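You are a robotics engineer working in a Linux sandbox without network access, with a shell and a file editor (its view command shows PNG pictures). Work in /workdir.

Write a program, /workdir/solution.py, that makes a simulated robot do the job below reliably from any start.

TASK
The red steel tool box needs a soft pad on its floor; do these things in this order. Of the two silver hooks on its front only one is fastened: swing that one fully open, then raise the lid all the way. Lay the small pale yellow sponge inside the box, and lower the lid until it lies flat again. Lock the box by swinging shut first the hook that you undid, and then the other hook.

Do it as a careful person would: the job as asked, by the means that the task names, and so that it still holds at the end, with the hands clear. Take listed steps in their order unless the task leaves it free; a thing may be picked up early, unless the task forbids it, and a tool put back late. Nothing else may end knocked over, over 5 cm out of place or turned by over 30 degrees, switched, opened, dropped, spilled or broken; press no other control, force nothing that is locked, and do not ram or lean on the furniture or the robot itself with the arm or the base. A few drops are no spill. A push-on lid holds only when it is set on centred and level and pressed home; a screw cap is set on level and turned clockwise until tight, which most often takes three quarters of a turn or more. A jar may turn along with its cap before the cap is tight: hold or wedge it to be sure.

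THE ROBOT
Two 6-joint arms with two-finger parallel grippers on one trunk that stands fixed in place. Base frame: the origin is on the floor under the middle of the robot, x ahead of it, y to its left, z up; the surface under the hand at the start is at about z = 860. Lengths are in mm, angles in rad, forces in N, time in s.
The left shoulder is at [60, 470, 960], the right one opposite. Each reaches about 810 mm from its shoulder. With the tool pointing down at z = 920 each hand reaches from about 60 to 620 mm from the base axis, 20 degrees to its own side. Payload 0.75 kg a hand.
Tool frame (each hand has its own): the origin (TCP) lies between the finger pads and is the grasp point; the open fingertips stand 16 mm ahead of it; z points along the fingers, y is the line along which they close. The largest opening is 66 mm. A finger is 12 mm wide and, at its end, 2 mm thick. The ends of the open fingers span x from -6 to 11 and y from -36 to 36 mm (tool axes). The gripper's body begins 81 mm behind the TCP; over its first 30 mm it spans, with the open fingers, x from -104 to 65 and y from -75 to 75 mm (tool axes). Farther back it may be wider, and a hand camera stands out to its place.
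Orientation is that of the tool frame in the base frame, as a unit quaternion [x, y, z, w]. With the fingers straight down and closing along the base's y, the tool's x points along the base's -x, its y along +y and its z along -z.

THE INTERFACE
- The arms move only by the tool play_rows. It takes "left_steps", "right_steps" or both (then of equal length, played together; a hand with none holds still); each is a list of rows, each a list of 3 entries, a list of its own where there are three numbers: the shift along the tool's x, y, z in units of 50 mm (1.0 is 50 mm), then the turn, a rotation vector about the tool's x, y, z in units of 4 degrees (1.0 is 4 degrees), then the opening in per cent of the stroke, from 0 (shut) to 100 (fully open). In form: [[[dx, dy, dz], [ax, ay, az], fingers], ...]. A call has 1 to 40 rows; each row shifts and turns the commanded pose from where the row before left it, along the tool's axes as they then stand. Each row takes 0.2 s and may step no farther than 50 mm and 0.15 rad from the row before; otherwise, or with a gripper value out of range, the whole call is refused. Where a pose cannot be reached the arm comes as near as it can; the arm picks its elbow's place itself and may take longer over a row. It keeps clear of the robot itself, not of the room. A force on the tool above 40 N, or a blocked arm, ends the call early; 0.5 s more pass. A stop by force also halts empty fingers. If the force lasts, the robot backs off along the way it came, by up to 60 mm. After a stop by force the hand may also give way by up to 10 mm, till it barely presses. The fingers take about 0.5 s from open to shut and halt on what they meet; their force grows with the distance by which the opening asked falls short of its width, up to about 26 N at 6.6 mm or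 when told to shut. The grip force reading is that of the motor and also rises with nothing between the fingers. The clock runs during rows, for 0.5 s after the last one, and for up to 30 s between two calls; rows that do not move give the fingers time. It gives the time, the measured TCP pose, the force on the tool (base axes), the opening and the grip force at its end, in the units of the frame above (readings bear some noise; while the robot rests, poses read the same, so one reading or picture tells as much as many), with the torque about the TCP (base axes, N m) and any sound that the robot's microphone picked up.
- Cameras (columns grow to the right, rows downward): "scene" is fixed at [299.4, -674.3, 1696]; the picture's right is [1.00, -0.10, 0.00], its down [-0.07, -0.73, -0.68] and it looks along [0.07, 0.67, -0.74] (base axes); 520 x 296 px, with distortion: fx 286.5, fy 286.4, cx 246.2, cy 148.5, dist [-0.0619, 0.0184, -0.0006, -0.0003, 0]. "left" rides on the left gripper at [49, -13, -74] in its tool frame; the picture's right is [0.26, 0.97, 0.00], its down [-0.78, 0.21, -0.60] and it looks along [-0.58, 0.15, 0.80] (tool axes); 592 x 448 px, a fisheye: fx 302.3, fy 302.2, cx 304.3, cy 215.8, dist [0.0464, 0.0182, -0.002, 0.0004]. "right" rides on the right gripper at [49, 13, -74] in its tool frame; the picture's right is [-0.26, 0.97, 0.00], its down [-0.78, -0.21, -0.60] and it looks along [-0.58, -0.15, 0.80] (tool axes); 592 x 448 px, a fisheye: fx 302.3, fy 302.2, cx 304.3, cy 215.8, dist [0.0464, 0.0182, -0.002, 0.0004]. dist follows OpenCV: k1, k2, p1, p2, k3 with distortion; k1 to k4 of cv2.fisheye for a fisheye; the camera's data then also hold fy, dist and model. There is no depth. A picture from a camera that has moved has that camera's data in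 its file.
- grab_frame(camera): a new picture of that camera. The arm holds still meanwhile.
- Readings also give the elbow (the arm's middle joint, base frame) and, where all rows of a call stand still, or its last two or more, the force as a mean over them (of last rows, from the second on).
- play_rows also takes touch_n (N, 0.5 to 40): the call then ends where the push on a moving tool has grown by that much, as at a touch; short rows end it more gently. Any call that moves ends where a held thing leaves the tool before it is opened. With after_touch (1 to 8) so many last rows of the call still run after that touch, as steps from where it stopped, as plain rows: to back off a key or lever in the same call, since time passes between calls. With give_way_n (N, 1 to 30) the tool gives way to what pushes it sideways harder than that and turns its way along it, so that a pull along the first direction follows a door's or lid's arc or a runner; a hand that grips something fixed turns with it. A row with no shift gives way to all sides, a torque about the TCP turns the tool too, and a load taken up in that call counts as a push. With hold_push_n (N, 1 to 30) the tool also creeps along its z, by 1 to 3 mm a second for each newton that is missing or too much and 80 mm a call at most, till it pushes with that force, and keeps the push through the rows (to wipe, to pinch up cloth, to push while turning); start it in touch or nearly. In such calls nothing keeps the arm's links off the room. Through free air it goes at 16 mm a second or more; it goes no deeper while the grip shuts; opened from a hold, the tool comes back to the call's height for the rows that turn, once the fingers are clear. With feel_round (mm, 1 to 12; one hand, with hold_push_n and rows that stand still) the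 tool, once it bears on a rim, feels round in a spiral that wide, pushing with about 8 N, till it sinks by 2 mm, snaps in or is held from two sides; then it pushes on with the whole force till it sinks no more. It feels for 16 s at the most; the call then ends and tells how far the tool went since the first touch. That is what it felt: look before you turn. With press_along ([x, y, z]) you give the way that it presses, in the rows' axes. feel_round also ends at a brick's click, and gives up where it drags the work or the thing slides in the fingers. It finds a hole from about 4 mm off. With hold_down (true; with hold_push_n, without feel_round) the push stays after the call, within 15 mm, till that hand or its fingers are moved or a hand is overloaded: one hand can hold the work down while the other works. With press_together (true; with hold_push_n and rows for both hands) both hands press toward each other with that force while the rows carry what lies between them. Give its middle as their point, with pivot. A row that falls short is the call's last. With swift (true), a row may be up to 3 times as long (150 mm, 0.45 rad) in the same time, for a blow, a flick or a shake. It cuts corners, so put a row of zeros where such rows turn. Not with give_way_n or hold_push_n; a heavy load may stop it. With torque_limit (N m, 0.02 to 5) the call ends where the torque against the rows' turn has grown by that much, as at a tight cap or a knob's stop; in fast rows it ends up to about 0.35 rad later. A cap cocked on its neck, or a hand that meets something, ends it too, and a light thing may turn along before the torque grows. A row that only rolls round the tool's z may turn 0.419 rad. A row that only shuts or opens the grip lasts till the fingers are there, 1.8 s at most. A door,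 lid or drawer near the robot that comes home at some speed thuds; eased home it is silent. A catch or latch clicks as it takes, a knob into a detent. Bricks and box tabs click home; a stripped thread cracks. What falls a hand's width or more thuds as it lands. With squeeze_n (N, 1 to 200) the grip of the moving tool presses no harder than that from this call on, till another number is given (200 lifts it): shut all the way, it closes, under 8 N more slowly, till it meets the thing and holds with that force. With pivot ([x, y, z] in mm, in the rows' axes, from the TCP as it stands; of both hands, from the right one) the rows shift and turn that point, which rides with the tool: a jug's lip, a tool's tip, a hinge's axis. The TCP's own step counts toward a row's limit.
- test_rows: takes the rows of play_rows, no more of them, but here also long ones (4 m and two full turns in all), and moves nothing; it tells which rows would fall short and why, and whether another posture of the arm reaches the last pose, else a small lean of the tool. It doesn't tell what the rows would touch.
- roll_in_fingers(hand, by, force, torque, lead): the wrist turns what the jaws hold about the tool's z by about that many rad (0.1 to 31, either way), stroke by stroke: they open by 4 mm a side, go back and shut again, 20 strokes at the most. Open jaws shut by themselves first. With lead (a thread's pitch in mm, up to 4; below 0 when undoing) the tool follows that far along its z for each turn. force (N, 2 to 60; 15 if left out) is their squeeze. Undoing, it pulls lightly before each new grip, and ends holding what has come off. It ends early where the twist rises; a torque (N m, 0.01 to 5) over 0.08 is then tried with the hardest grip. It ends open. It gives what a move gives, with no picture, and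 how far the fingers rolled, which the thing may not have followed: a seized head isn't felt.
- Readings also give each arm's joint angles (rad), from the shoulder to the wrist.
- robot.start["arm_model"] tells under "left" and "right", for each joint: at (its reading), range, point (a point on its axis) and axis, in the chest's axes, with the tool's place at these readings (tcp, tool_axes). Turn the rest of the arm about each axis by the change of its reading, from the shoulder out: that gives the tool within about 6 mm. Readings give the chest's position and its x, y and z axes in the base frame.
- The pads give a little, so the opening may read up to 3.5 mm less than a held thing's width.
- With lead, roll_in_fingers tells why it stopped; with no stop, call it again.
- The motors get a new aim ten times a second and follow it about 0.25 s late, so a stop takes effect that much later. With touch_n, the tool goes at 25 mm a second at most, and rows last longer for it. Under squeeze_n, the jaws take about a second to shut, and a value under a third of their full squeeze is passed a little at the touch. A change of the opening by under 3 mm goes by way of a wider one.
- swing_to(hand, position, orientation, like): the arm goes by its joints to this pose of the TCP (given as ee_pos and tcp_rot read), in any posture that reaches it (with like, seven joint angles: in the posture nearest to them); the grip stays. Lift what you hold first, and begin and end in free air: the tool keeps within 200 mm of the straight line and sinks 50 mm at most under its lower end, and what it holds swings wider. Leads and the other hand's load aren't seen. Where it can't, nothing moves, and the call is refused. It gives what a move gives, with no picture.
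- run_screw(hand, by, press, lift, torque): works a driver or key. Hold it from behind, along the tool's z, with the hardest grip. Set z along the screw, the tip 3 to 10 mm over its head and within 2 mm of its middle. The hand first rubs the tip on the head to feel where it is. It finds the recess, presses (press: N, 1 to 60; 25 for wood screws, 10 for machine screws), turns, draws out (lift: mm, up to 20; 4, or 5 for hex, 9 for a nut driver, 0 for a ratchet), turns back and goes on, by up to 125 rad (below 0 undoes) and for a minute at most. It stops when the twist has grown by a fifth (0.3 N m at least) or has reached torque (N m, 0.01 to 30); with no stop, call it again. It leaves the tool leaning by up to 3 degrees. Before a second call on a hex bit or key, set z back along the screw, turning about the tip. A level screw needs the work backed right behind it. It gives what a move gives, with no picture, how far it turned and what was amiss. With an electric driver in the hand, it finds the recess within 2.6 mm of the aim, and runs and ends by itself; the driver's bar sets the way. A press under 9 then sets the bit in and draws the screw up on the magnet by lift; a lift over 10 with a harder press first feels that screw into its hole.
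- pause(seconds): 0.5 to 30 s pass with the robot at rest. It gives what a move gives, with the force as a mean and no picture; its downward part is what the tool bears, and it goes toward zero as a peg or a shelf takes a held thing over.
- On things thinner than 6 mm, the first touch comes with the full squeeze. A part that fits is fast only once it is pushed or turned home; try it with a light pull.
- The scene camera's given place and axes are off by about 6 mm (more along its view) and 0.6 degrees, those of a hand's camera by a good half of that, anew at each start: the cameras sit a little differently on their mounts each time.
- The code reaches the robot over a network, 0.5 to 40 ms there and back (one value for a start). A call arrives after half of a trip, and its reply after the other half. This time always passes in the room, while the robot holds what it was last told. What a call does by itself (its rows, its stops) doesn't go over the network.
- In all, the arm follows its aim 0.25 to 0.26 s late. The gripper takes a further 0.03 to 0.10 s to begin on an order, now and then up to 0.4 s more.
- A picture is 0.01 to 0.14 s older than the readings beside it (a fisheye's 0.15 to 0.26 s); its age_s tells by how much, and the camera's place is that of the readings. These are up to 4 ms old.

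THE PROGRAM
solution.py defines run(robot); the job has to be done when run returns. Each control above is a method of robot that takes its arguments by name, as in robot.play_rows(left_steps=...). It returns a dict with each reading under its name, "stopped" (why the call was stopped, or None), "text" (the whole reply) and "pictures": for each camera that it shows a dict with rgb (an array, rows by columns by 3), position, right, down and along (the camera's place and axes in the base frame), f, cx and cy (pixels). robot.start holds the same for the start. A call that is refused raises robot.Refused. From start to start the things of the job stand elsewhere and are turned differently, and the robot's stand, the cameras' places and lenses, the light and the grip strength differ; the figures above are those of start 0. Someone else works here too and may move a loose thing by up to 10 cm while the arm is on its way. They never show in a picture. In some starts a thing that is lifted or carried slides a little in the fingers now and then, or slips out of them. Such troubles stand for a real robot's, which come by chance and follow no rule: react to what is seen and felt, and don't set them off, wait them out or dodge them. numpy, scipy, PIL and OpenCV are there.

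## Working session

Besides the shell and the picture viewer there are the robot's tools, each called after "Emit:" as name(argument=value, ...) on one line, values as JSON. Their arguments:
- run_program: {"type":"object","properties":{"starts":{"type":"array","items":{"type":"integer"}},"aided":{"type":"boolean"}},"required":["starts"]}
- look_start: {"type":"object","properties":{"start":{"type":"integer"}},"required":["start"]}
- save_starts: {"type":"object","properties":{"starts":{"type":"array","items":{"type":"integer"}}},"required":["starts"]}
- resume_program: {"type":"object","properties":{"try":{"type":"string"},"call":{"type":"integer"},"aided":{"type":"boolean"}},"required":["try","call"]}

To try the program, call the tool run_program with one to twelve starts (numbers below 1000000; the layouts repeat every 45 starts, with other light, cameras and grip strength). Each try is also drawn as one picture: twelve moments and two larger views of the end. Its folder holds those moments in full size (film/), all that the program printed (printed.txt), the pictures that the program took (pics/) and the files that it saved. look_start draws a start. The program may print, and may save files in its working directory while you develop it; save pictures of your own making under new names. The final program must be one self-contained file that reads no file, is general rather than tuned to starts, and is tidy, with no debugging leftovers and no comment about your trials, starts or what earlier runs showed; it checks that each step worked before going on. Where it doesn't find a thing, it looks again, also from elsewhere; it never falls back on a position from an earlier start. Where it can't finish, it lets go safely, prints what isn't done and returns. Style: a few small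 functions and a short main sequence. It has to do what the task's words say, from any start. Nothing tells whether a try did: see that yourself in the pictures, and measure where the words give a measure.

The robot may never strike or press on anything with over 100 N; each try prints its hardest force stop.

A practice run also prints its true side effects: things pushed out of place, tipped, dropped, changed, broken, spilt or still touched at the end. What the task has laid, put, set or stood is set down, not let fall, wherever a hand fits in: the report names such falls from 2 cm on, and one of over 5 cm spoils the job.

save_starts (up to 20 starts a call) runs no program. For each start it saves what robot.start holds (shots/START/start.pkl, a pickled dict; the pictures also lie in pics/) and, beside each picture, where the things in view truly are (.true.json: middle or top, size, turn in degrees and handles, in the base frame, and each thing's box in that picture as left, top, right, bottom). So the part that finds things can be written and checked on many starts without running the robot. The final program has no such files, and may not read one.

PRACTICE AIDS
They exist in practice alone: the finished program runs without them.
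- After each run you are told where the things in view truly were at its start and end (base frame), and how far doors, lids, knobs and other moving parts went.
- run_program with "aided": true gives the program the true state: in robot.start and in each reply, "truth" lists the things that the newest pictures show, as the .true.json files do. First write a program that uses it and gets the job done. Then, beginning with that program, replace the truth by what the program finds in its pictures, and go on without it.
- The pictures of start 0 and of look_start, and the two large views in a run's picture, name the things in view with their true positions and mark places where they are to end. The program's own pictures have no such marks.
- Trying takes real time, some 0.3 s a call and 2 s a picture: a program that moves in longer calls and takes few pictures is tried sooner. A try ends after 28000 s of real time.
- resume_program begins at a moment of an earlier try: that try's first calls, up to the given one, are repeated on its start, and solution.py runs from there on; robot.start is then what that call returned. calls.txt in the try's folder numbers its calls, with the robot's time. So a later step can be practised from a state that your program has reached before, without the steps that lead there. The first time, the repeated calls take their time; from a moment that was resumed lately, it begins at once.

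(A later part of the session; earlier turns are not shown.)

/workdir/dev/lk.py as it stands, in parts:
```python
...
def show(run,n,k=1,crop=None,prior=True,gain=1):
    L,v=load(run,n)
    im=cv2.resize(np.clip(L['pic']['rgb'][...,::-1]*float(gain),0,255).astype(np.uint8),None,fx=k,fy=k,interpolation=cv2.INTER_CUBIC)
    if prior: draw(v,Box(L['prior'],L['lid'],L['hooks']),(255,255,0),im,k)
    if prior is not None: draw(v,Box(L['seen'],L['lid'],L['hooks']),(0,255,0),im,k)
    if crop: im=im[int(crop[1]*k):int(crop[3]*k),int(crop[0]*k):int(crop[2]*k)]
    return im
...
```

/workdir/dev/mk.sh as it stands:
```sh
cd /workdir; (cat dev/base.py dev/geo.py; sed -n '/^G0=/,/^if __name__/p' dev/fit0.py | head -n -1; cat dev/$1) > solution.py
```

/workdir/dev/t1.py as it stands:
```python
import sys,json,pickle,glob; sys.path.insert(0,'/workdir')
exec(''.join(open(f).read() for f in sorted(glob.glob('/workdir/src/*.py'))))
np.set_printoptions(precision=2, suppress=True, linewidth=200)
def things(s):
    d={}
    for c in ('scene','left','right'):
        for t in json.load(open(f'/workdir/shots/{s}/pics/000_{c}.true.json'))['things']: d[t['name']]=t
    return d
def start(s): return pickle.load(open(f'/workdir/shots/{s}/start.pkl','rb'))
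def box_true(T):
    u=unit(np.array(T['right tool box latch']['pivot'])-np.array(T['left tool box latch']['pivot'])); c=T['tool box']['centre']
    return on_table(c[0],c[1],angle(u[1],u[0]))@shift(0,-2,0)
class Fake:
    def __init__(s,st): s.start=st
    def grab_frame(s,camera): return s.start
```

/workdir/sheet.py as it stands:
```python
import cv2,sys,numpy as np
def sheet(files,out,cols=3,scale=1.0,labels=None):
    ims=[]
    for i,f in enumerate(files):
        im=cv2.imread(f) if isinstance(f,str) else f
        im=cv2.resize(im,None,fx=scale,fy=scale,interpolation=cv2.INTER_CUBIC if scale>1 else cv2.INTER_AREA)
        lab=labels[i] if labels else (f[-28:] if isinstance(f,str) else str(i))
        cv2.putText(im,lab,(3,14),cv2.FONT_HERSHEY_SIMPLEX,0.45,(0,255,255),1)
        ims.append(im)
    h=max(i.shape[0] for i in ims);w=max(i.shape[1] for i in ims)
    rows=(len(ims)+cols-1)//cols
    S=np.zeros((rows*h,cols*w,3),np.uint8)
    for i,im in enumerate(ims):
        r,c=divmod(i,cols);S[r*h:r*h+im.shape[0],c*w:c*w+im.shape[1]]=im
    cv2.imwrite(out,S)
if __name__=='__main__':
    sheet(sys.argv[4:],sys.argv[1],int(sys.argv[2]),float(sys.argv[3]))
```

```bash
cd /workdir
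cat > /tmp/a.py <<'EOF'
exec(open('/workdir/dev/lk.py').read().split("if __name__")[0])
sheet([show(r,n,1,None,False,1.2) for r,n in [('016_start11',2),('016_start11',3),('016_start9',13),('016_start9',14),('016_start34',19),('016_start2',16)]],'/tmp/a.png',3,1)
EOF
python3 /tmp/a.py; grep -A14 "== swing_hook" runs/016_start34/log.txt | head -16 | cut -c1-100;  grep -A9 "== swing_hook" runs/016_start9/log.txt | head -10 | cut -c1-100
```

```text
== swing_hook (0, 60)
plan 1 1.25 558.0 [-0.7   0.17 -0.7 ] [-0.42  0.17 -0.89]
  scene8 336/454 [-0.1 -0.  -0. ] [-11.6   1.8]
  look9 l 109/112 [0.3 0.1 0.1] [-0.1  0.  -0.1] left=0.1 lid=-0.0 right=60.0
  look10 l 48/48 [-1.4  0.4  0.5] [ 0.4 -0.6  0.1] left=0.1 lid=-0.0 right=60.0
   off [-1.8  1.3 -2.6]
  look11 l 48/48 [-0.   0.4 -0.4] [-0.  -0.   0.1] left=0.1 lid=-0.0 right=60.0
   off [-0.8  1.2 -1.4]
sweep 0.8 0.2 -0.1 0.3 -0.7 -0.9 -0.6 0.3 1.5 -0.1
pushed [-0.2 -0.1 -2.4]
  scene9 341/492 [-0.1 -0.1  0.1] [-11.5   1.7]
  look12 l 123/178 [ 1.1  2.7 -6.3] [ 0.2 -1.8 -0.8] left=9.9 lid=-0.0 right=60.0
hook 0 9.14
plan 1 1.2 556.0 [-0.7   0.17 -0.7 ] [-0.42  0.17 -0.89]
  scene10 354/458 [ 0.1 -0.1 -0.1] [-11.5   1.8]
--
== swing_hook (0, 60)
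plan 1 1.23 558.0 [-0.7   0.17 -0.7 ] [-0.42  0.17 -0.89]
  scene6 124/253 [-0.2 -0.1 -0. ] [-9.9  7.4]
  look8 l 94/106 [ 0.3  0.1 -0.3] [ 0.1 -0.4 -0. ] left=0.1 lid=-0.0
  look9 l 52/52 [-1.2  0.5  1. ] [ 0.2 -0.3  0.1] left=0.1 lid=-0.0
   off [-0.2 -0.7 -1.6]
sweep -1.0 0.3 -0.4 -0.6 -0.4 -0.3 -0.3 -3.4 0.1 1.7
pushed [ 1.8  1.7 -0.1]
   F 143.0 [-25.7, 6.0, -10.4]
  scene7 131/311 [-0.2  0.3  0. ] [-9.3  7.2]
```

View /tmp/a.png

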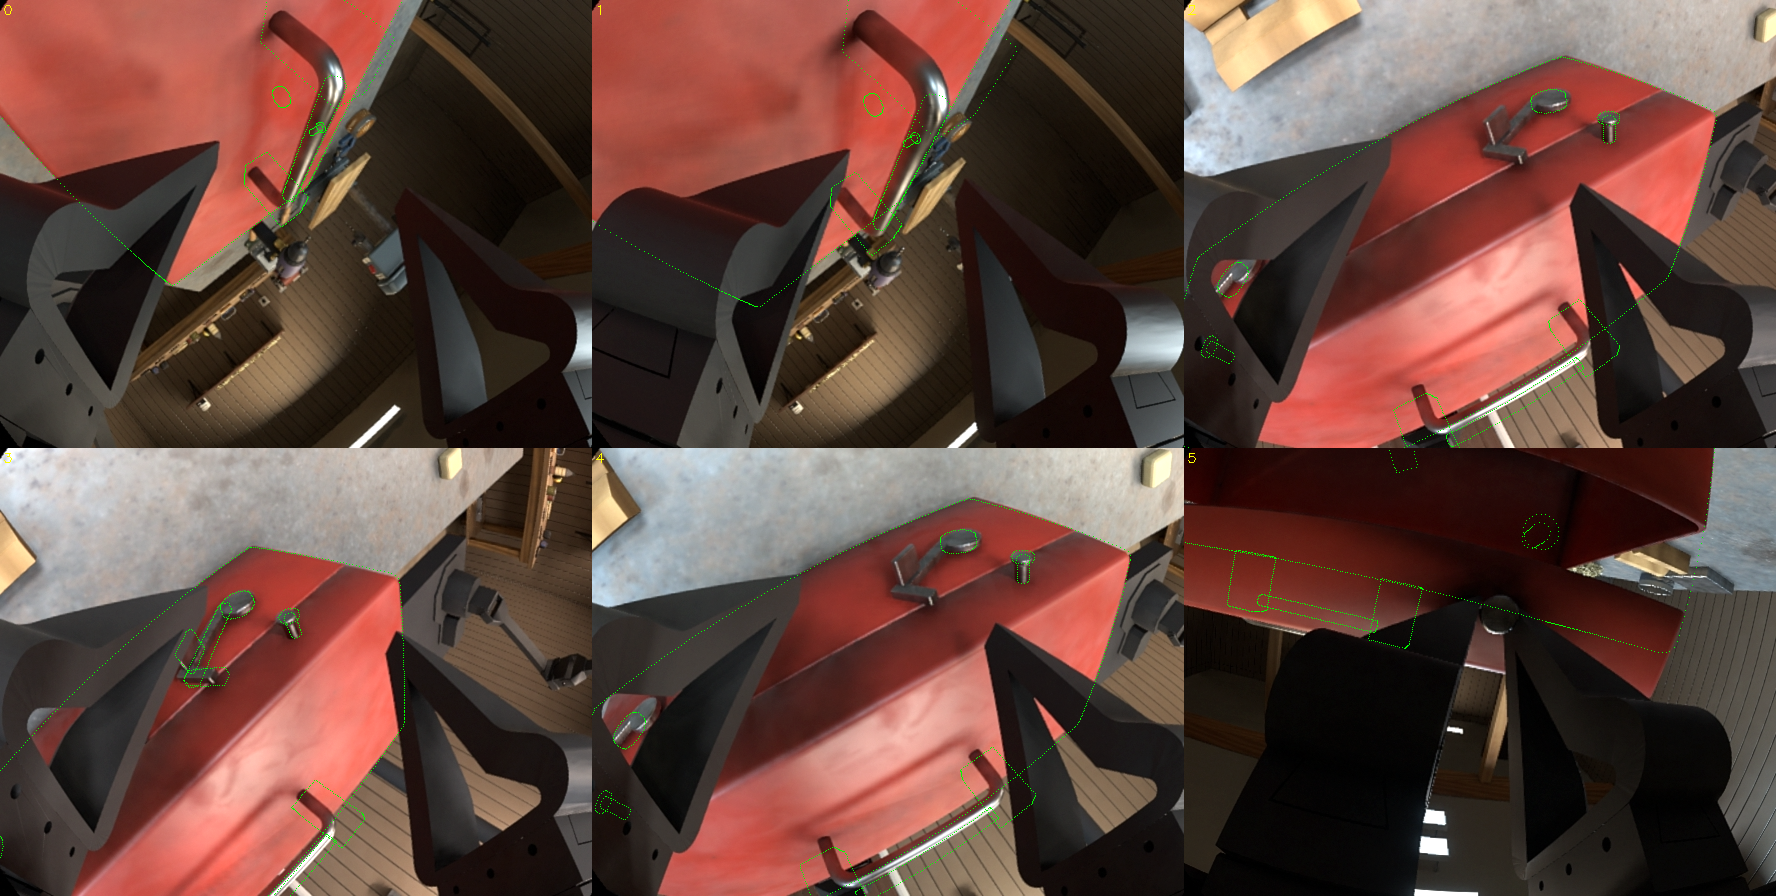

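```bash
cd /workdir; ls; wc -l src/*; cat mk.sh; cat src/1_geometry.py src/2_models.py
```

```text
bak
dev
mk.sh
pics
runs
sheet.py
shots
solution.py
src
start0
tab.py
tab2.py
  131 src/1_geometry.py
   67 src/2_models.py
  252 src/3_vision.py
  151 src/4_arm.py
  143 src/5_plans.py
  300 src/6_job.py
 1044 total
# mk.sh [v|q|final]: v = verbose debug, q = debug without per-look lines, final = clean
cd /workdir
if [ "$1" = final ]; then cat src/*.py | grep -v '#DBG$' > solution.py
else (cat src/*.py dev/dbg.py; [ "$1" = v ] && echo VERBOSE=True || echo VERBOSE=False) > solution.py; fi
python3 -c "import ast;ast.parse(open('solution.py').read())"; wc -l solution.py
"""Unhook and open the red tool box, lay the sponge inside, close the box and hook it again.

Every contact is aimed by fitting a model of the box to a hand camera's picture. Where a part of the
box is out of the arms' reach, the box is slid closer by its handle and put back at the end.
Lengths are in mm and angles in degrees; poses are 4x4 matrices, or arrays of them.
"""
import itertools
from collections import namedtuple

import cv2
import numpy as np
from numpy.linalg import inv, norm
from scipy.ndimage import map_coordinates
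from scipy.optimize import least_squares, minimize
from scipy.spatial import ConvexHull
from scipy.spatial.transform import Rotation

TABLE = 860


class Trouble(Exception):
    """A step did not have the effect that it should have."""


# ---------------------------------------------------------------- geometry

def shift(*xyz):
    """Translation by a vector, or by three coordinates."""
    v = np.asarray(xyz[0]) if len(xyz) == 1 else np.stack(np.broadcast_arrays(*xyz), -1)
    T = np.tile(np.eye(4), v.shape[:-1] + (1, 1))
    T[..., :3, 3] = v
    return T


def turn(axis, degrees):
    i, j = {"x": (1, 2), "y": (2, 0), "z": (0, 1)}[axis]
    a = np.radians(degrees)
    T = np.tile(np.eye(4), np.shape(a) + (1, 1))
    T[..., i, i], T[..., i, j], T[..., j, i], T[..., j, j] = np.cos(a), -np.sin(a), np.sin(a), np.cos(a)
    return T


def pose(rotation, position=(0, 0, 0)):
    T = shift(position)
    T[..., :3, :3] = rotation
    return T


def spin(degrees):
    """Rotation matrix of a rotation vector."""
    return Rotation.from_rotvec(degrees, degrees=True).as_matrix()


def spin_of(T):
    return Rotation.from_matrix(T[..., :3, :3]).as_rotvec(degrees=True)


def apply(T, points):
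    return np.asarray(points, float) @ np.swapaxes(T[..., :3, :3], -1, -2) + T[..., None, :3, 3]


def unit(v):
    return v / (norm(v, axis=-1, keepdims=True) + 1e-12)


def angle(y, x):
    return np.degrees(np.arctan2(y, x))


def on_table(x, y, yaw):
    return shift(x, y, TABLE) @ turn("z", yaw)


def flat(T):
    """The x, y and yaw of a pose."""
    return np.array([T[0, 3], T[1, 3], angle(T[1, 0], T[0, 0])])


def combinations(*values):
    """Every combination of the values, as one column for each argument."""
    return np.array(list(itertools.product(*values)), float).T[..., None]


class Solid:
    """A convex solid, with the colour that it has in pictures."""

    def __init__(self, points, colour=None):
        hull = ConvexHull(points)
        self.points, self.colour = hull.points[hull.vertices], colour
        self.planes = np.unique(hull.equations.round(5), axis=0)

    def gap(self, points):
        return (points @ self.planes[:, :3].T + self.planes[:, 3]).max(-1)

    def ray_lengths(self, eye, rays):
        slopes = rays @ self.planes[:, :3].T
        lengths = -(self.planes[:, :3] @ eye + self.planes[:, 3]) / np.where(abs(slopes) < 1e-9, 1e-9, slopes)
        entry = np.where(slopes < 0, lengths, 0).max(1)
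        return np.where(entry < np.where(slopes >= 0, lengths, np.inf).min(1), entry, np.inf)

    def outline(self, eye, spacing):
        """Points along the outline as seen from the eye, and the outline's direction there."""
        gaps = self.planes[:, :3] @ eye + self.planes[:, 3]
        if gaps.max() < 1:
            return np.zeros((0, 3)), np.zeros((0, 3))
        ahead, sights = -self.planes[gaps.argmax(), :3], self.points - eye
        ring = self.points[ConvexHull(sights @ across(ahead).T / (sights @ ahead)[:, None]).vertices]
        sides = np.roll(ring, -1, 0) - ring
        counts = (norm(sides, axis=1) / spacing + 0.7).astype(int)
        side = np.repeat(np.arange(len(ring)), counts)
        along = np.concatenate([(np.arange(n) + 0.5) / max(n, 1) for n in counts])
        return ring[side] + sides[side] * along[:, None], unit(sides[side])


def across(direction):
    first = unit(np.cross(direction, [0.3, 0.5, 0.8]))
    return np.array([first, np.cross(unit(direction), first)])


def block(x, y, z, colour=None, rounding=0):
    signs = np.array(list(itertools.product((-1, 1), repeat=3)))
    corners = np.array(list(itertools.product(x, y, z))) - rounding * signs
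    return Solid(np.concatenate([corners + rounding * signs * unit(d) for d in signs[1:] + 1]), colour)


def rod(start, end, radius, colour):
    t = np.arange(12) * np.pi / 6
    ring = radius * np.column_stack([np.cos(t), np.sin(t)]) @ across(np.subtract(end, start))
    return Solid(np.concatenate([ring + start, ring + end]), colour)


# ---------------------------------------------------------------- the things
# Box frame: origin under the middle of the box, x from its left hook to its right one, y to its back.

LID_OPEN, HOOK_OPEN = 105, 60
HOOK_X, HOOK_Z, PIN_Y, PIN_Z, HANDLE_Z = (-120, 120), 85, -114.3, 140.8, 200.5
DISC = rod((0, -109, 0), (0, -103.2, 0), 12, "metal")
HOOK = [block((5.6, 13), (-109, -103.2), (0, 67.4), "unknown"), block((-12, 13), (-109, -103.2), (60.6, 68.4), "unknown"),
        block((7.5, 11), (-125, -109), (44, 63), "unknown")]
SHELL = block((-200, 200), (-100, 100), (0, 167), "red", 6)
BODY = block((-200, 200), (-100, 100), (0, 122), "red", 6)
LID = block((-200, 200), (-100, 100), (118, 167), "red", 6)
LID_FITTINGS = ([rod((-48, 0, HANDLE_Z), (48, 0, HANDLE_Z), 4.3, "metal")]
                + [block((x - 13, x + 13), (-9, 9), (167, 209), "unknown") for x in (-60, 60)]
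                + [rod((x, -115.2, PIN_Z), (x, -113.4, PIN_Z), 5.9, "metal") for x in HOOK_X]
                + [rod((x, -114, PIN_Z), (x, -100, PIN_Z), 3.3, "metal") for x in HOOK_X])
SPONGE = block((-32.5, 32.5), (-22.5, 22.5), (0, 28), "yellow", 5)


def lid_frame(degrees):
    return shift(0, 102, 120) @ turn("x", -np.asarray(degrees)) @ shift(0, -102, -120)


def hook_frame(index, degrees):
    return shift(HOOK_X[index], 0, HOOK_Z) @ turn("y", degrees)


class Box:
    """What is known of the box; a hook whose angle is not known has None."""

    def __init__(self, place, lid, hooks):
        self.pose, self.lid, self.hooks = place, lid, hooks

    def parts(self):
        lid = lid_frame(self.lid)
        parts = [(BODY, np.eye(4)), (LID, lid)] if self.lid else [(SHELL, lid)]
        parts += [(solid, lid) for solid in LID_FITTINGS]
        for index, degrees in enumerate(self.hooks):
            solids = [DISC] if degrees is None else [DISC] + HOOK
            parts += [(solid, hook_frame(index, degrees or 0)) for solid in solids]
        return parts


# ---------------------------------------------------------------- the hand, in the tool frame

STROKE = 66
FINGER = [Solid([(-2, -1.5, 17), (11, -1.5, 17), (11, 3, 17), (-2, 3, 17), (-28, 0, -60), (-28, 32, -60),
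                 (-10, -1, -10), (19, -1, -25), (19, 19, -25), (25, 0, -60), (25, 32, -60)], "unknown"),
          Solid([(x, y, z) for x, z in ((18, -33), (26, -42), (31, -50), (31, -58), (26, -85), (-25, -85), (-22, -40))
                 for y in (0, 34)], "unknown")]
FINGER_EDGES = [((-0.57, -0.33, 15.15), (-17.52, 4.1, -35), 14), ((1.4, -0.33, 15.15), (5.3, -0.33, 15.15), 4),
                ((9.53, 1.3, 14), (16.75, 15.1, -20), 14)]
HAND_BALLS = np.array(  # x, y, z, radius: the finger roots, the rail, the two cameras and the wrist
    [(x, y, -50, 4) for x in (-14, 18) for y in (-18, 18)] + [(x, y, -22, 0) for x in (-9, 13) for y in (-12, 12)]
    + [(x, y, -95, 15) for x in (-15, 10) for y in range(-62, 63, 25)]
    + [(52, -13, -80, 14), (52, 13, -80, 14), (-88, 0, -120, 28), (-50, 0, -120, 18)]
    + [(-5, 0, z, 36) for z in (-140, -170, -200)], float)


def finger_frames(opening):
    return [np.diag([1, side, 1, 1.0]) @ shift(0, opening / 2, 0) for side in (1, -1)]


def camera_mount(side):
    axes = [[0.256 * side, -0.7753, -0.5773], [0.9667, 0.2055 * side, 0.1527 * side], [0, -0.5971, 0.8022]]
    return pose(Rotation.from_matrix(axes).as_matrix(), (49, -13 * side, -74))
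```

```bash
cd /workdir; cat src/3_vision.py src/4_arm.py
```

```text
# ---------------------------------------------------------------- pictures

class View:
    """A picture, the pose of its camera, and the fingers that stand in it."""

    def __init__(self, picture, camera=None, fingers=()):
        self.picture, self.fingers = picture, list(fingers)
        axes = np.column_stack([picture["right"], picture["down"], picture["along"]])
        self.camera = pose(Rotation.from_matrix(axes).as_matrix(), picture["position"]) if camera is None else camera
        self.fisheye = picture["model"] == "fisheye"
        self.lens = [*picture["dist"][:4 if self.fisheye else 2][::-1], 1]
        self.focal, self.centre = [picture["f"], picture["fy"]], [picture["cx"], picture["cy"]]
        self.rgb = cv2.GaussianBlur(picture["rgb"].astype(np.float32), (0, 0), 0.6)
        red, green, blue = cv2.split(self.rgb)
        self.redness = (red - green - abs(green - blue)) / (red + 20)
        self.yellowness = (green - blue - 0.5 * abs(red - green)) / (green + 20)

    def project(self, points):
        """Pixels of points that are given in the camera's frame."""
        radius = norm(points[..., :2], axis=-1, keepdims=True) + 1e-9
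        t = np.arctan2(radius, points[..., 2:])
        t = t if self.fisheye else np.tan(np.minimum(t, 1))
        return points[..., :2] / radius * t * np.polyval(self.lens, t * t) * self.focal + self.centre

    def rays(self, pixels):
        xy = (pixels - self.centre) / self.focal
        radius = t = norm(xy, axis=-1, keepdims=True) + 1e-9
        for _ in range(6):
            t = radius / np.polyval(self.lens, t * t)
        t = t if self.fisheye else np.arctan(t)
        return np.concatenate([xy / radius * np.sin(t), np.cos(t)], -1)

    def pixels(self, points):
        return self.project(apply(inv(self.camera), points))

    def on_plane(self, pixels, height):
        rays = self.rays(pixels) @ self.camera[:3, :3].T
        return self.camera[:3, 3] + rays * (height - self.camera[2, 3]) / np.minimum(rays[..., 2:], -1e-3)

    def shows(self, pixels):
        """Which pixels lie in the picture and clear of the fingers."""
        shown = (pixels > 4).all(-1) & (pixels < np.array(self.rgb.shape[1::-1]) - 5).all(-1)
        if self.fingers:
            shown &= (first_hits(self.fingers, self.rays(pixels.reshape(-1, 2))) < 0).reshape(shown.shape)
        return shown

    def normals(self, points, directions):
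        tangents = unit(self.project(points + 0.1 * directions) - self.project(points))
        return tangents[:, ::-1] * [1, -1]


def sample(image, pixels):
    return map_coordinates(image, [pixels[..., 1], pixels[..., 0]], order=1, mode="nearest")


def first_hits(parts, rays):
    """For each ray from the camera, the index of the part that it meets first, or -1."""
    lengths = np.array([solid.ray_lengths(inv(T)[:3, 3], rays @ T[:3, :3]) for solid, T in parts])
    return np.where(np.isfinite(lengths.min(0)), lengths.argmin(0), -1)


def find_steps(image, fine_image, pixels, normals, reach):
    """Where the image drops along each normal, and by how much; the fine image places the drop exactly."""
    offsets = np.arange(-reach - 2, reach + 2.1, 0.5)
    line = pixels[:, None] + offsets[:, None] * normals[:, None]
    coarse, fine, offsets = sample(image, line), sample(fine_image, line), offsets[3:-3]
    drops, slopes = coarse[:, :-6] - coarse[:, 6:], fine[:, 2:-4] - fine[:, 4:-2]
    best = np.argmax(np.minimum(drops, 0.3) * (1 - 0.5 * (offsets / reach) ** 2) + 0.2 * drops, 1)
    near = np.clip(best[:, None] + np.arange(-4, 5), 0, len(offsets) - 1)
    weights = np.maximum(np.take_along_axis(slopes, near, 1), 1e-3) ** 2
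    found = pixels + normals * np.average(offsets[near], 1, weights)[:, None]
    return found, drops[np.arange(len(best)), best]


def fit_edges(view, edges, images, least_step, frame, spread, reaches):
    """The motion that lays a model's edges on the picture's, and which edges then agree.

    The spread tells how far the model is likely to be shifted along the frame's axes and turned about them.
    """
    def motion(x):
        return frame @ pose(spin(x[3:]), x[:3]) @ inv(frame)

    def misses(x):
        return ((view.project(apply(motion(x), points)) - found) * normals).sum(1)

    x, stiffness, agree = np.zeros(6), np.array(spread) ** -2.0, np.zeros(0, bool)
    for reach in reaches:
        points, normals = edges(motion(x), reach)
        if len(points) < 10:
            continue
        found, steps = find_steps(*images, view.project(points), normals, reach)
        points, scale = apply(inv(motion(x)), points), max(reach / 4, 0.8)
        for _ in range(4):
            miss = misses(x)
            slopes = np.array([misses(x + 0.01 * e) - miss for e in np.eye(6)]) / 0.01
            weighted = slopes * (steps > least_step) / (2 * scale + 2 * miss ** 2 / scale)
            x = x - np.linalg.solve(weighted @ slopes.T + np.diag(stiffness), weighted @ miss + stiffness * x)
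        agree = (steps > least_step) & (abs(misses(x)) < 1.5)
    return motion(x), agree


def fit_mount(view, mount):
    """The true place of a hand camera, from the edges of the open fingers in its picture."""
    def edges(motion, _):
        points, normals = [], []
        for frame, (start, end, count) in itertools.product(finger_frames(STROKE), FINGER_EDGES):
            T, line = motion @ inv(mount) @ frame, np.linspace(start, end, count + 1)[1:]
            inner = np.column_stack([np.full(count, 3), np.ones(count), np.minimum(line[:, 2] - 3, 12)])
            line, inner = apply(T, line), apply(T, inner)
            normal = view.normals(line, unit(line[-1] - line[0]))
            outward = ((view.project(line) - view.project(inner)) * normal).sum(1, keepdims=True)
            points, normals = points + [line], normals + [normal * np.sign(outward)]
        return np.concatenate(points), np.concatenate(normals)

    grey = view.rgb.mean(2)
    motion, agree = fit_edges(view, edges, (-0.3 * np.log(grey + 25), -grey), 0.09,
                              np.eye(4), (3, 3, 3, 0.2, 0.2, 0.2), (25, 15, 8, 5, 3, 3))
    return mount @ inv(motion), agree.mean()


def fit_box(view, box, frame, spread, reaches):
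    """The pose of the box near the one expected, and which of its visible edges agree with the picture."""
    expected = inv(view.camera) @ box.pose

    def edges(motion, reach):
        parts = [(solid, motion @ expected @ T) for solid, T in box.parts()]
        outlines = [(i, T, *solid.outline(inv(T)[:3, 3], 6 if solid.colour == "red" else 2))
                    for i, (solid, T) in enumerate(parts)
                    if solid.colour == "red" or solid.colour == "metal" and reach < 10]
        owners = np.concatenate([np.full(len(p), i) for i, _, p, _ in outlines])
        points = np.concatenate([apply(T, p) for _, T, p, _ in outlines])
        normals = view.normals(points, np.concatenate([d @ T[:3, :3].T for _, T, _, d in outlines]))
        pixels, scene = view.project(points), parts + view.fingers
        colours = np.array([solid.colour for solid, _ in scene] + ["none"])
        inner, rim, beside, outer = [first_hits(scene, view.rays(pixels + d * normals)) for d in (-2, -0.3, 0.3, 2)]
        red = colours[owners] == "red"
        backdrop = np.where(red, "none", "red")
        clean = ((rim == owners) & (colours[inner] == colours[owners]) & (colours[beside] == backdrop)
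                 & (colours[outer] == backdrop) & view.shows(pixels))
        return points[clean], (normals * np.where(red, 1, -1)[:, None])[clean]

    images = np.minimum(view.redness, 0.27), view.rgb[..., 0] - view.rgb[..., 1]
    motion, agree = fit_edges(view, edges, images, 0.12, inv(view.camera) @ frame, spread, reaches)
    return view.camera @ motion @ expected, agree


def blobs(mask, least_area):
    """The convex outlines of a mask's patches, the largest first, each with its pixels."""
    count, labels, stats, _ = cv2.connectedComponentsWithStats(
        cv2.morphologyEx(mask.astype(np.uint8), cv2.MORPH_OPEN, np.ones((3, 3), np.uint8)))
    for label in sorted(range(1, count), key=lambda i: -stats[i, cv2.CC_STAT_AREA]):
        if stats[label, cv2.CC_STAT_AREA] >= least_area:
            pixels = np.argwhere(labels == label)[:, ::-1].astype(np.float32)
            yield cv2.convexHull(np.concatenate([pixels + d for d in np.float32([[.5, 0], [-.5, 0], [0, .5], [0, -.5]])])), pixels


def match_outline(view, points, outline, yaws=(0, 60, 120)):
    """Where on the table a thing must stand to have this outline, and how well it fills it (0 to 1)."""
    def misfit(x):
        hull = cv2.convexHull(view.pixels(apply(on_table(*x), points)).astype(np.float32))
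        shared = cv2.intersectConvexConvex(hull, outline)[0]
        return -shared / (cv2.contourArea(hull) + cv2.contourArea(outline) - shared)

    middle = view.on_plane((outline.min(0) + outline.max(0)) / 2, TABLE + points[:, 2].mean())[0]
    starts = [[*middle[:2], yaw] + np.diag([0, 15, 15, 15])[:, 1:] for yaw in yaws]
    best = min((minimize(misfit, s[0], method="Nelder-Mead", options={"initial_simplex": s, "xatol": 0.5, "fatol": 0.01})
                for s in starts), key=lambda result: result.fun)
    return on_table(*best.x), -best.fun


def find_box(view, lid, yaws):
    """A rough pose of the box with its lid at this angle, and how sure that is."""
    points = np.concatenate([BODY.points, apply(lid_frame(lid), LID.points)])
    patches = list(blobs(view.redness > 0.2, 60))
    outlines = [cv2.convexHull(np.concatenate([p[0] for p in patches[:n]])) for n in (1, 2)[:len(patches)]]
    return max((match_outline(view, points, o, yaws) for o in outlines), key=lambda m: m[1], default=(None, 0))


def find_sponge(view):
    """The pose of the patch that is most like the sponge, and how sure that is."""
    matches = []
    for least in (0.09, 0.13):
        for outline, pixels in blobs(view.yellowness > least, 30):
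            middle = view.on_plane(pixels.mean(0), TABLE + 14)
            distance = norm(middle - view.camera[:3, 3])
            size = np.sqrt(len(pixels)) * distance / view.focal[0]
            if 35 < size < 90 and norm(middle[:2]) < 800 and view.shows(outline[:, 0]).all():
                place, fill = match_outline(view, SPONGE.points, outline)
                shades = sample(view.rgb[..., 1], pixels)
                pallor = np.percentile(shades, 40) / np.percentile(view.rgb[..., 1], 80)
                solidity = len(pixels) / cv2.contourArea(outline)
                matches.append((place, fill * solidity * min(pallor / 1.2, 1)))
    return max(matches, key=lambda m: m[1], default=(None, 0))


def yellow_area(view, box):
    """The area of the box's floor that looks yellow, in square mm."""
    floor = combinations(range(-190, 191, 5), range(-90, 91, 5), [20])[..., 0].T
    pixels = view.pixels(apply(box.pose, floor))
    return 25 * (view.shows(pixels) & (sample(view.yellowness, pixels) > 0.07)).sum()


def metal_share(view, box, points):
    """For each set of points in the box's frame, the share that does not look red."""
    pixels = view.pixels(apply(box.pose, points))
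    shown = view.shows(pixels)
    metal = np.clip((0.3 - sample(view.redness, pixels)) / 0.15, 0, 1)
    return (metal * shown).sum(-1) / np.maximum(shown.sum(-1), 0.6 * shown.shape[-1])


def front_evidence(views, box):
    """Positive where the hooks' discs are seen on what is taken for the front, negative where they are missing."""
    discs = np.array([(x + dx, -108, HOOK_Z + dz) for x in HOOK_X for dx in (-6, 0, 6) for dz in (-6, 0, 6)])
    evidence = 0
    for view, disc in itertools.product(views, np.split(discs, 2)):
        facing = -unit(apply(inv(box.pose), [view.camera[:3, 3]])[0] - disc[4])[1]
        contrast = metal_share(view, box, disc) - metal_share(view, box, disc - [28, 0, 0])
        evidence += max(facing - 0.1, 0) * view.shows(view.pixels(apply(box.pose, disc))).mean() * (contrast - 0.35)
    return evidence


def hook_angle(view, box, index):
    """The angle at which the face of the hook's arm stands out best from the red beside it."""
    def share(x, y):
        return metal_share(view, box, apply(hook_frame(index, angles), [(x, y, z) for z in range(16, 42)]))

    angles = np.arange(-8, HOOK_OPEN + 8.1, 0.5)
    contrast = sum(share(inside, -109) - np.minimum(share(beside, -109), share(beside, -103))
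                   for inside, beside in ((6.6, 4.6), (12, 14), (9.3, 1), (9.3, 17.6))) / 4
    if contrast.max() < 0.5:
        return None
    return float(np.average(angles, weights=np.maximum(contrast - 0.9 * contrast.max(), 0)))


def table_edge(views, box):
    """The x of the table's near edge: the first long straight step in colour between the box and the robot."""
    xs = np.arange(apply(box.pose, SHELL.points)[:, 0].min(), 100, -3)
    grid = np.stack(np.broadcast_arrays(xs[:, None], box.pose[1, 3] + np.arange(-500, 500, 10), TABLE), -1)
    strengths = []
    for view in views:
        pixels = view.pixels(grid)
        shown = view.shows(pixels) & (sample(view.redness, pixels) < 0.2)
        shades = np.stack([np.log(sample(channel, pixels) + 20) for channel in cv2.split(view.rgb)], -1)
        steps, valid = shades[4:] - shades[:-4], shown[4:] & shown[:-4]
        strengths.append([norm(np.median(s[v], 0)) if v.sum() > 20 else 0 for s, v in zip(steps, valid)])
    strengths = np.sort(strengths, 0)[-2]
    print('edge',[(int(x),round(float(v),2)) for x,v in zip(xs[2:-2],strengths) if v>0.1][::2]) #DBG
    if strengths.max() < 0.15:
        raise Trouble("the table's edge was not seen")
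    return xs[2:-2][np.argmax(strengths > max(0.15, strengths.max() / 2))] - 5


# ---------------------------------------------------------------- the arms

UPPER_ARM, FOREARM, HAND_LENGTH = 305.9, 300, 199.7
JOINT_LOW, JOINT_HIGH = np.array([[-175, -92, 0, -175, 0, -175], [175, 81, 166, 175, 126, 175]])
JOINT_STEPS = np.array([3, 2.5, 3, 6, 5, 7])
ERROR_SPREAD = np.array([1, 1, 1, 3, 2, 2, 8, 8, 4])


def links(side, joints):
    """Frames at the elbow, the wrist and the tool; side is 1 for the left arm and -1 for the right one."""
    waist, shoulder, elbow, roll, pitch, twist = np.moveaxis(joints, -1, 0)
    E = shift(60, 470 * side, 960) @ turn("z", waist) @ turn("y", shoulder) @ shift(0, 0, UPPER_ARM)
    W = E @ turn("y", elbow) @ shift(0, 0, FOREARM)
    return E, W, W @ turn("z", roll) @ turn("y", pitch) @ turn("z", twist) @ shift(0, 0, HAND_LENGTH)


def joints_for(side, tool):
    """The joint angles for a pose of the tool, and the wrist's distance from the shoulder."""
    x, y, z = np.moveaxis(tool[..., :3, 3] - HAND_LENGTH * tool[..., :3, 2] - [60, 470 * side, 960], -1, 0)
    reach = norm([x, y, z], axis=0)
    bend = np.arccos(np.clip((reach ** 2 - UPPER_ARM ** 2 - FOREARM ** 2) / (2 * UPPER_ARM * FOREARM), -1, 1))
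    shoulder = angle(np.hypot(x, y), z) - angle(FOREARM * np.sin(bend), UPPER_ARM + FOREARM * np.cos(bend))
    hand = turn("y", -shoulder - np.degrees(bend)) @ turn("z", -angle(y, x)) @ tool
    return np.stack([angle(y, x), shoulder, np.degrees(bend), angle(hand[..., 1, 2], hand[..., 0, 2]),
                     angle(norm(hand[..., :2, 2], axis=-1), hand[..., 2, 2]),
                     angle(hand[..., 2, 1], -hand[..., 2, 0])], -1), reach


def softness(side, joints):
    """How far each joint sags under the arm's weight, and how far friction holds it back."""
    level = turn("z", -joints[0])
    upper, fore, hand = [(level @ T)[:2, 2] for T in links(side, joints)]
    load, twist = 0.89 * upper[0] + 0.32 * fore[0] + 0.23 * hand[0], -0.54 * fore[0] * hand[1]
    sag = [0, 0.43 + load, 0.21 + 0.14 * fore[0] + 0.12 * hand[0], twist, -0.03, 0]
    return np.array(sag), np.array([0.16, 0.65 + 0.6 * abs(load), 0.4, 0.1 + 0.5 * abs(twist), 0.15, 0.15])


def between(start, end, step, turn_step):
    """Poses on the straight way from start to end, no more than a step apart."""
    rotation, offset = spin_of(inv(start) @ end), end[:3, 3] - start[:3, 3]
    count = int(max(norm(offset) / step, norm(rotation) / turn_step)) + 1
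    t = np.arange(1, count + 1)[:, None] / count
    return pose(start[:3, :3] @ spin(t * rotation), start[:3, 3] + t * offset)


def eased(postures):
    """The same way, begun and ended slowly."""
    count = len(postures) + 3
    speeds = np.minimum(np.minimum(np.arange(count) + 1.5, np.arange(count, 0, -1)), 5)
    stations = np.cumsum(speeds) / speeds.sum() * (len(postures) - 1)
    return np.array([np.interp(stations, range(len(postures)), joint) for joint in postures.T]).T


class Arm:
    """One arm. Its joints and its stand are a little off from the readings; pictures teach it by how much."""

    def __init__(self, robot, name):
        self.robot, self.name, self.side = robot, name, 1 if name == "left" else -1
        self.errors, self.sightings = np.zeros(9), []
        self.mount, self.opening = camera_mount(self.side), STROKE
        self.note(robot.start)
        self.aim, self.heading = None, np.zeros(6)

    def note(self, reply):
        rotation = Rotation.from_quat(reply[self.name + "_tcp_rot"]).as_matrix()
        self.joints = joints_for(self.side, pose(rotation, reply[self.name + "_ee_pos"]))[0]
        self.width = reply[self.name + "_gripper_width"]

    def true_pose(self, joints, errors):
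        return shift(errors[6:]) @ links(self.side, joints + errors[:6])[2]

    def postures(self, poses):
        """The joint readings with which the hand is truly at these poses."""
        return joints_for(self.side, shift(-self.errors[6:]) @ poses)[0] - self.errors[:6]

    @property
    def pose(self):
        return self.true_pose(self.joints, self.errors)

    def learn(self, seen):
        """Choose the errors that put the hand where it is seen now, and near where it was seen in other postures."""
        def misses(errors):
            gaps = inv(poses) @ self.true_pose(joints, errors)
            return np.append(weights * np.hstack([gaps[:, :3, 3] / 3, spin_of(gaps) / 0.5]), errors / ERROR_SPREAD)

        self.sightings = [s for s in self.sightings if abs(s[0] - self.joints).max() > 12] + [(self.joints, seen)]
        joints, poses = map(np.array, zip(*self.sightings))
        weights = np.c_[[1] * (len(poses) - 1) + [20]]
        self.errors = least_squares(misses, self.errors).x

    def view(self):
        picture = self.robot.grab_frame(camera=self.name)["pictures"][self.name]
        fingers = [(solid, inv(self.mount) @ T) for T in finger_frames(self.width) for solid in FINGER]
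        return View(picture, self.pose @ self.mount, fingers)

    def take_aim(self):
        """Make the commanded pose a known one, since rows count from it."""
        if self.aim is None:
            self.heading = np.zeros(6)
            self.aim = links(self.side, self.joints - softness(self.side, self.joints)[0])[2]
            self.note(self.robot.swing_to(hand=self.name, position=self.aim[:3, 3].tolist(),
                                          orientation=Rotation.from_matrix(self.aim[:3, :3]).as_quat().tolist()))
        return self.aim

    def play(self, aims, **options):
        """Send the aims as rows, and one more that stands still."""
        for first in range(0, len(aims), 39):
            part = np.array([self.aim, *aims[first:first + 39]])
            steps = inv(part[:-1]) @ part[1:]
            rows = [[(step[:3, 3] / 50).tolist(), (spin_of(step) / 4).tolist(), 100 * self.opening / STROKE]
                    for step in [*steps, np.eye(4)]]
            reply = self.robot.play_rows(**{self.name + "_steps": rows}, **options)
            self.note(reply)
            self.aim = None if reply["stopped"] else part[-1]
            if reply["stopped"]:
                raise Trouble(f"the {self.name} arm was stopped: {reply['stopped']}")

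    def follow(self, postures):
        """Go through the postures, aiming each joint beyond its sag and its friction."""
        aims, last = [self.take_aim()], self.joints
        start = self.joints #DBG
        for joints in eased(np.array([last, *postures])):
            self.heading, last = np.clip(self.heading + (joints - last) / 0.08, -1, 1), joints
            sag, friction = softness(self.side, joints)
            aim = links(self.side, np.clip(joints - sag + friction * self.heading, JOINT_LOW, JOINT_HIGH))[2]
            aims += list(between(aims[-1], aim, 45, 8))
        self.play(aims[1:])
        dbg_follow(self, start, joints) #DBG

    def move(self, poses, step=8):
        """Go through the poses in straight lines, by a step a row."""
        poses = np.concatenate([[self.pose], np.reshape(poses, (-1, 4, 4))])
        way = np.concatenate([between(a, b, step, min(step / 3, 4)) for a, b in zip(poses, poses[1:])])
        self.follow(self.postures(way))

    def travel(self, goal, height):
        """Go to a pose by the joints, with the shoulder drawn back so that the hand passes above a height."""
        ends = self.joints, self.postures(goal)
        raised = np.linspace(*ends, 12)[:, None] - np.arange(0, 60, 2)[:, None] * np.eye(6)[1]
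        lowest = apply(links(self.side, raised)[2], [*HAND_BALLS[:, :3], (0, 0, 0)])[..., 2].min(-1) - 20
        route = [ends[0], *raised[np.arange(12), np.minimum(lowest, height).argmax(1)], ends[1]]
        self.follow(np.concatenate([np.linspace(a, b, int(abs((b - a) / JOINT_STEPS).max()) + 2)[1:]
                                    for a, b in zip(route, route[1:])]))

    def grip(self, opening, force=200):
        if opening != self.opening:
            self.opening = opening
            self.play([self.take_aim()] * (8 if force < 200 else 2), squeeze_n=force)
        return self.width
```

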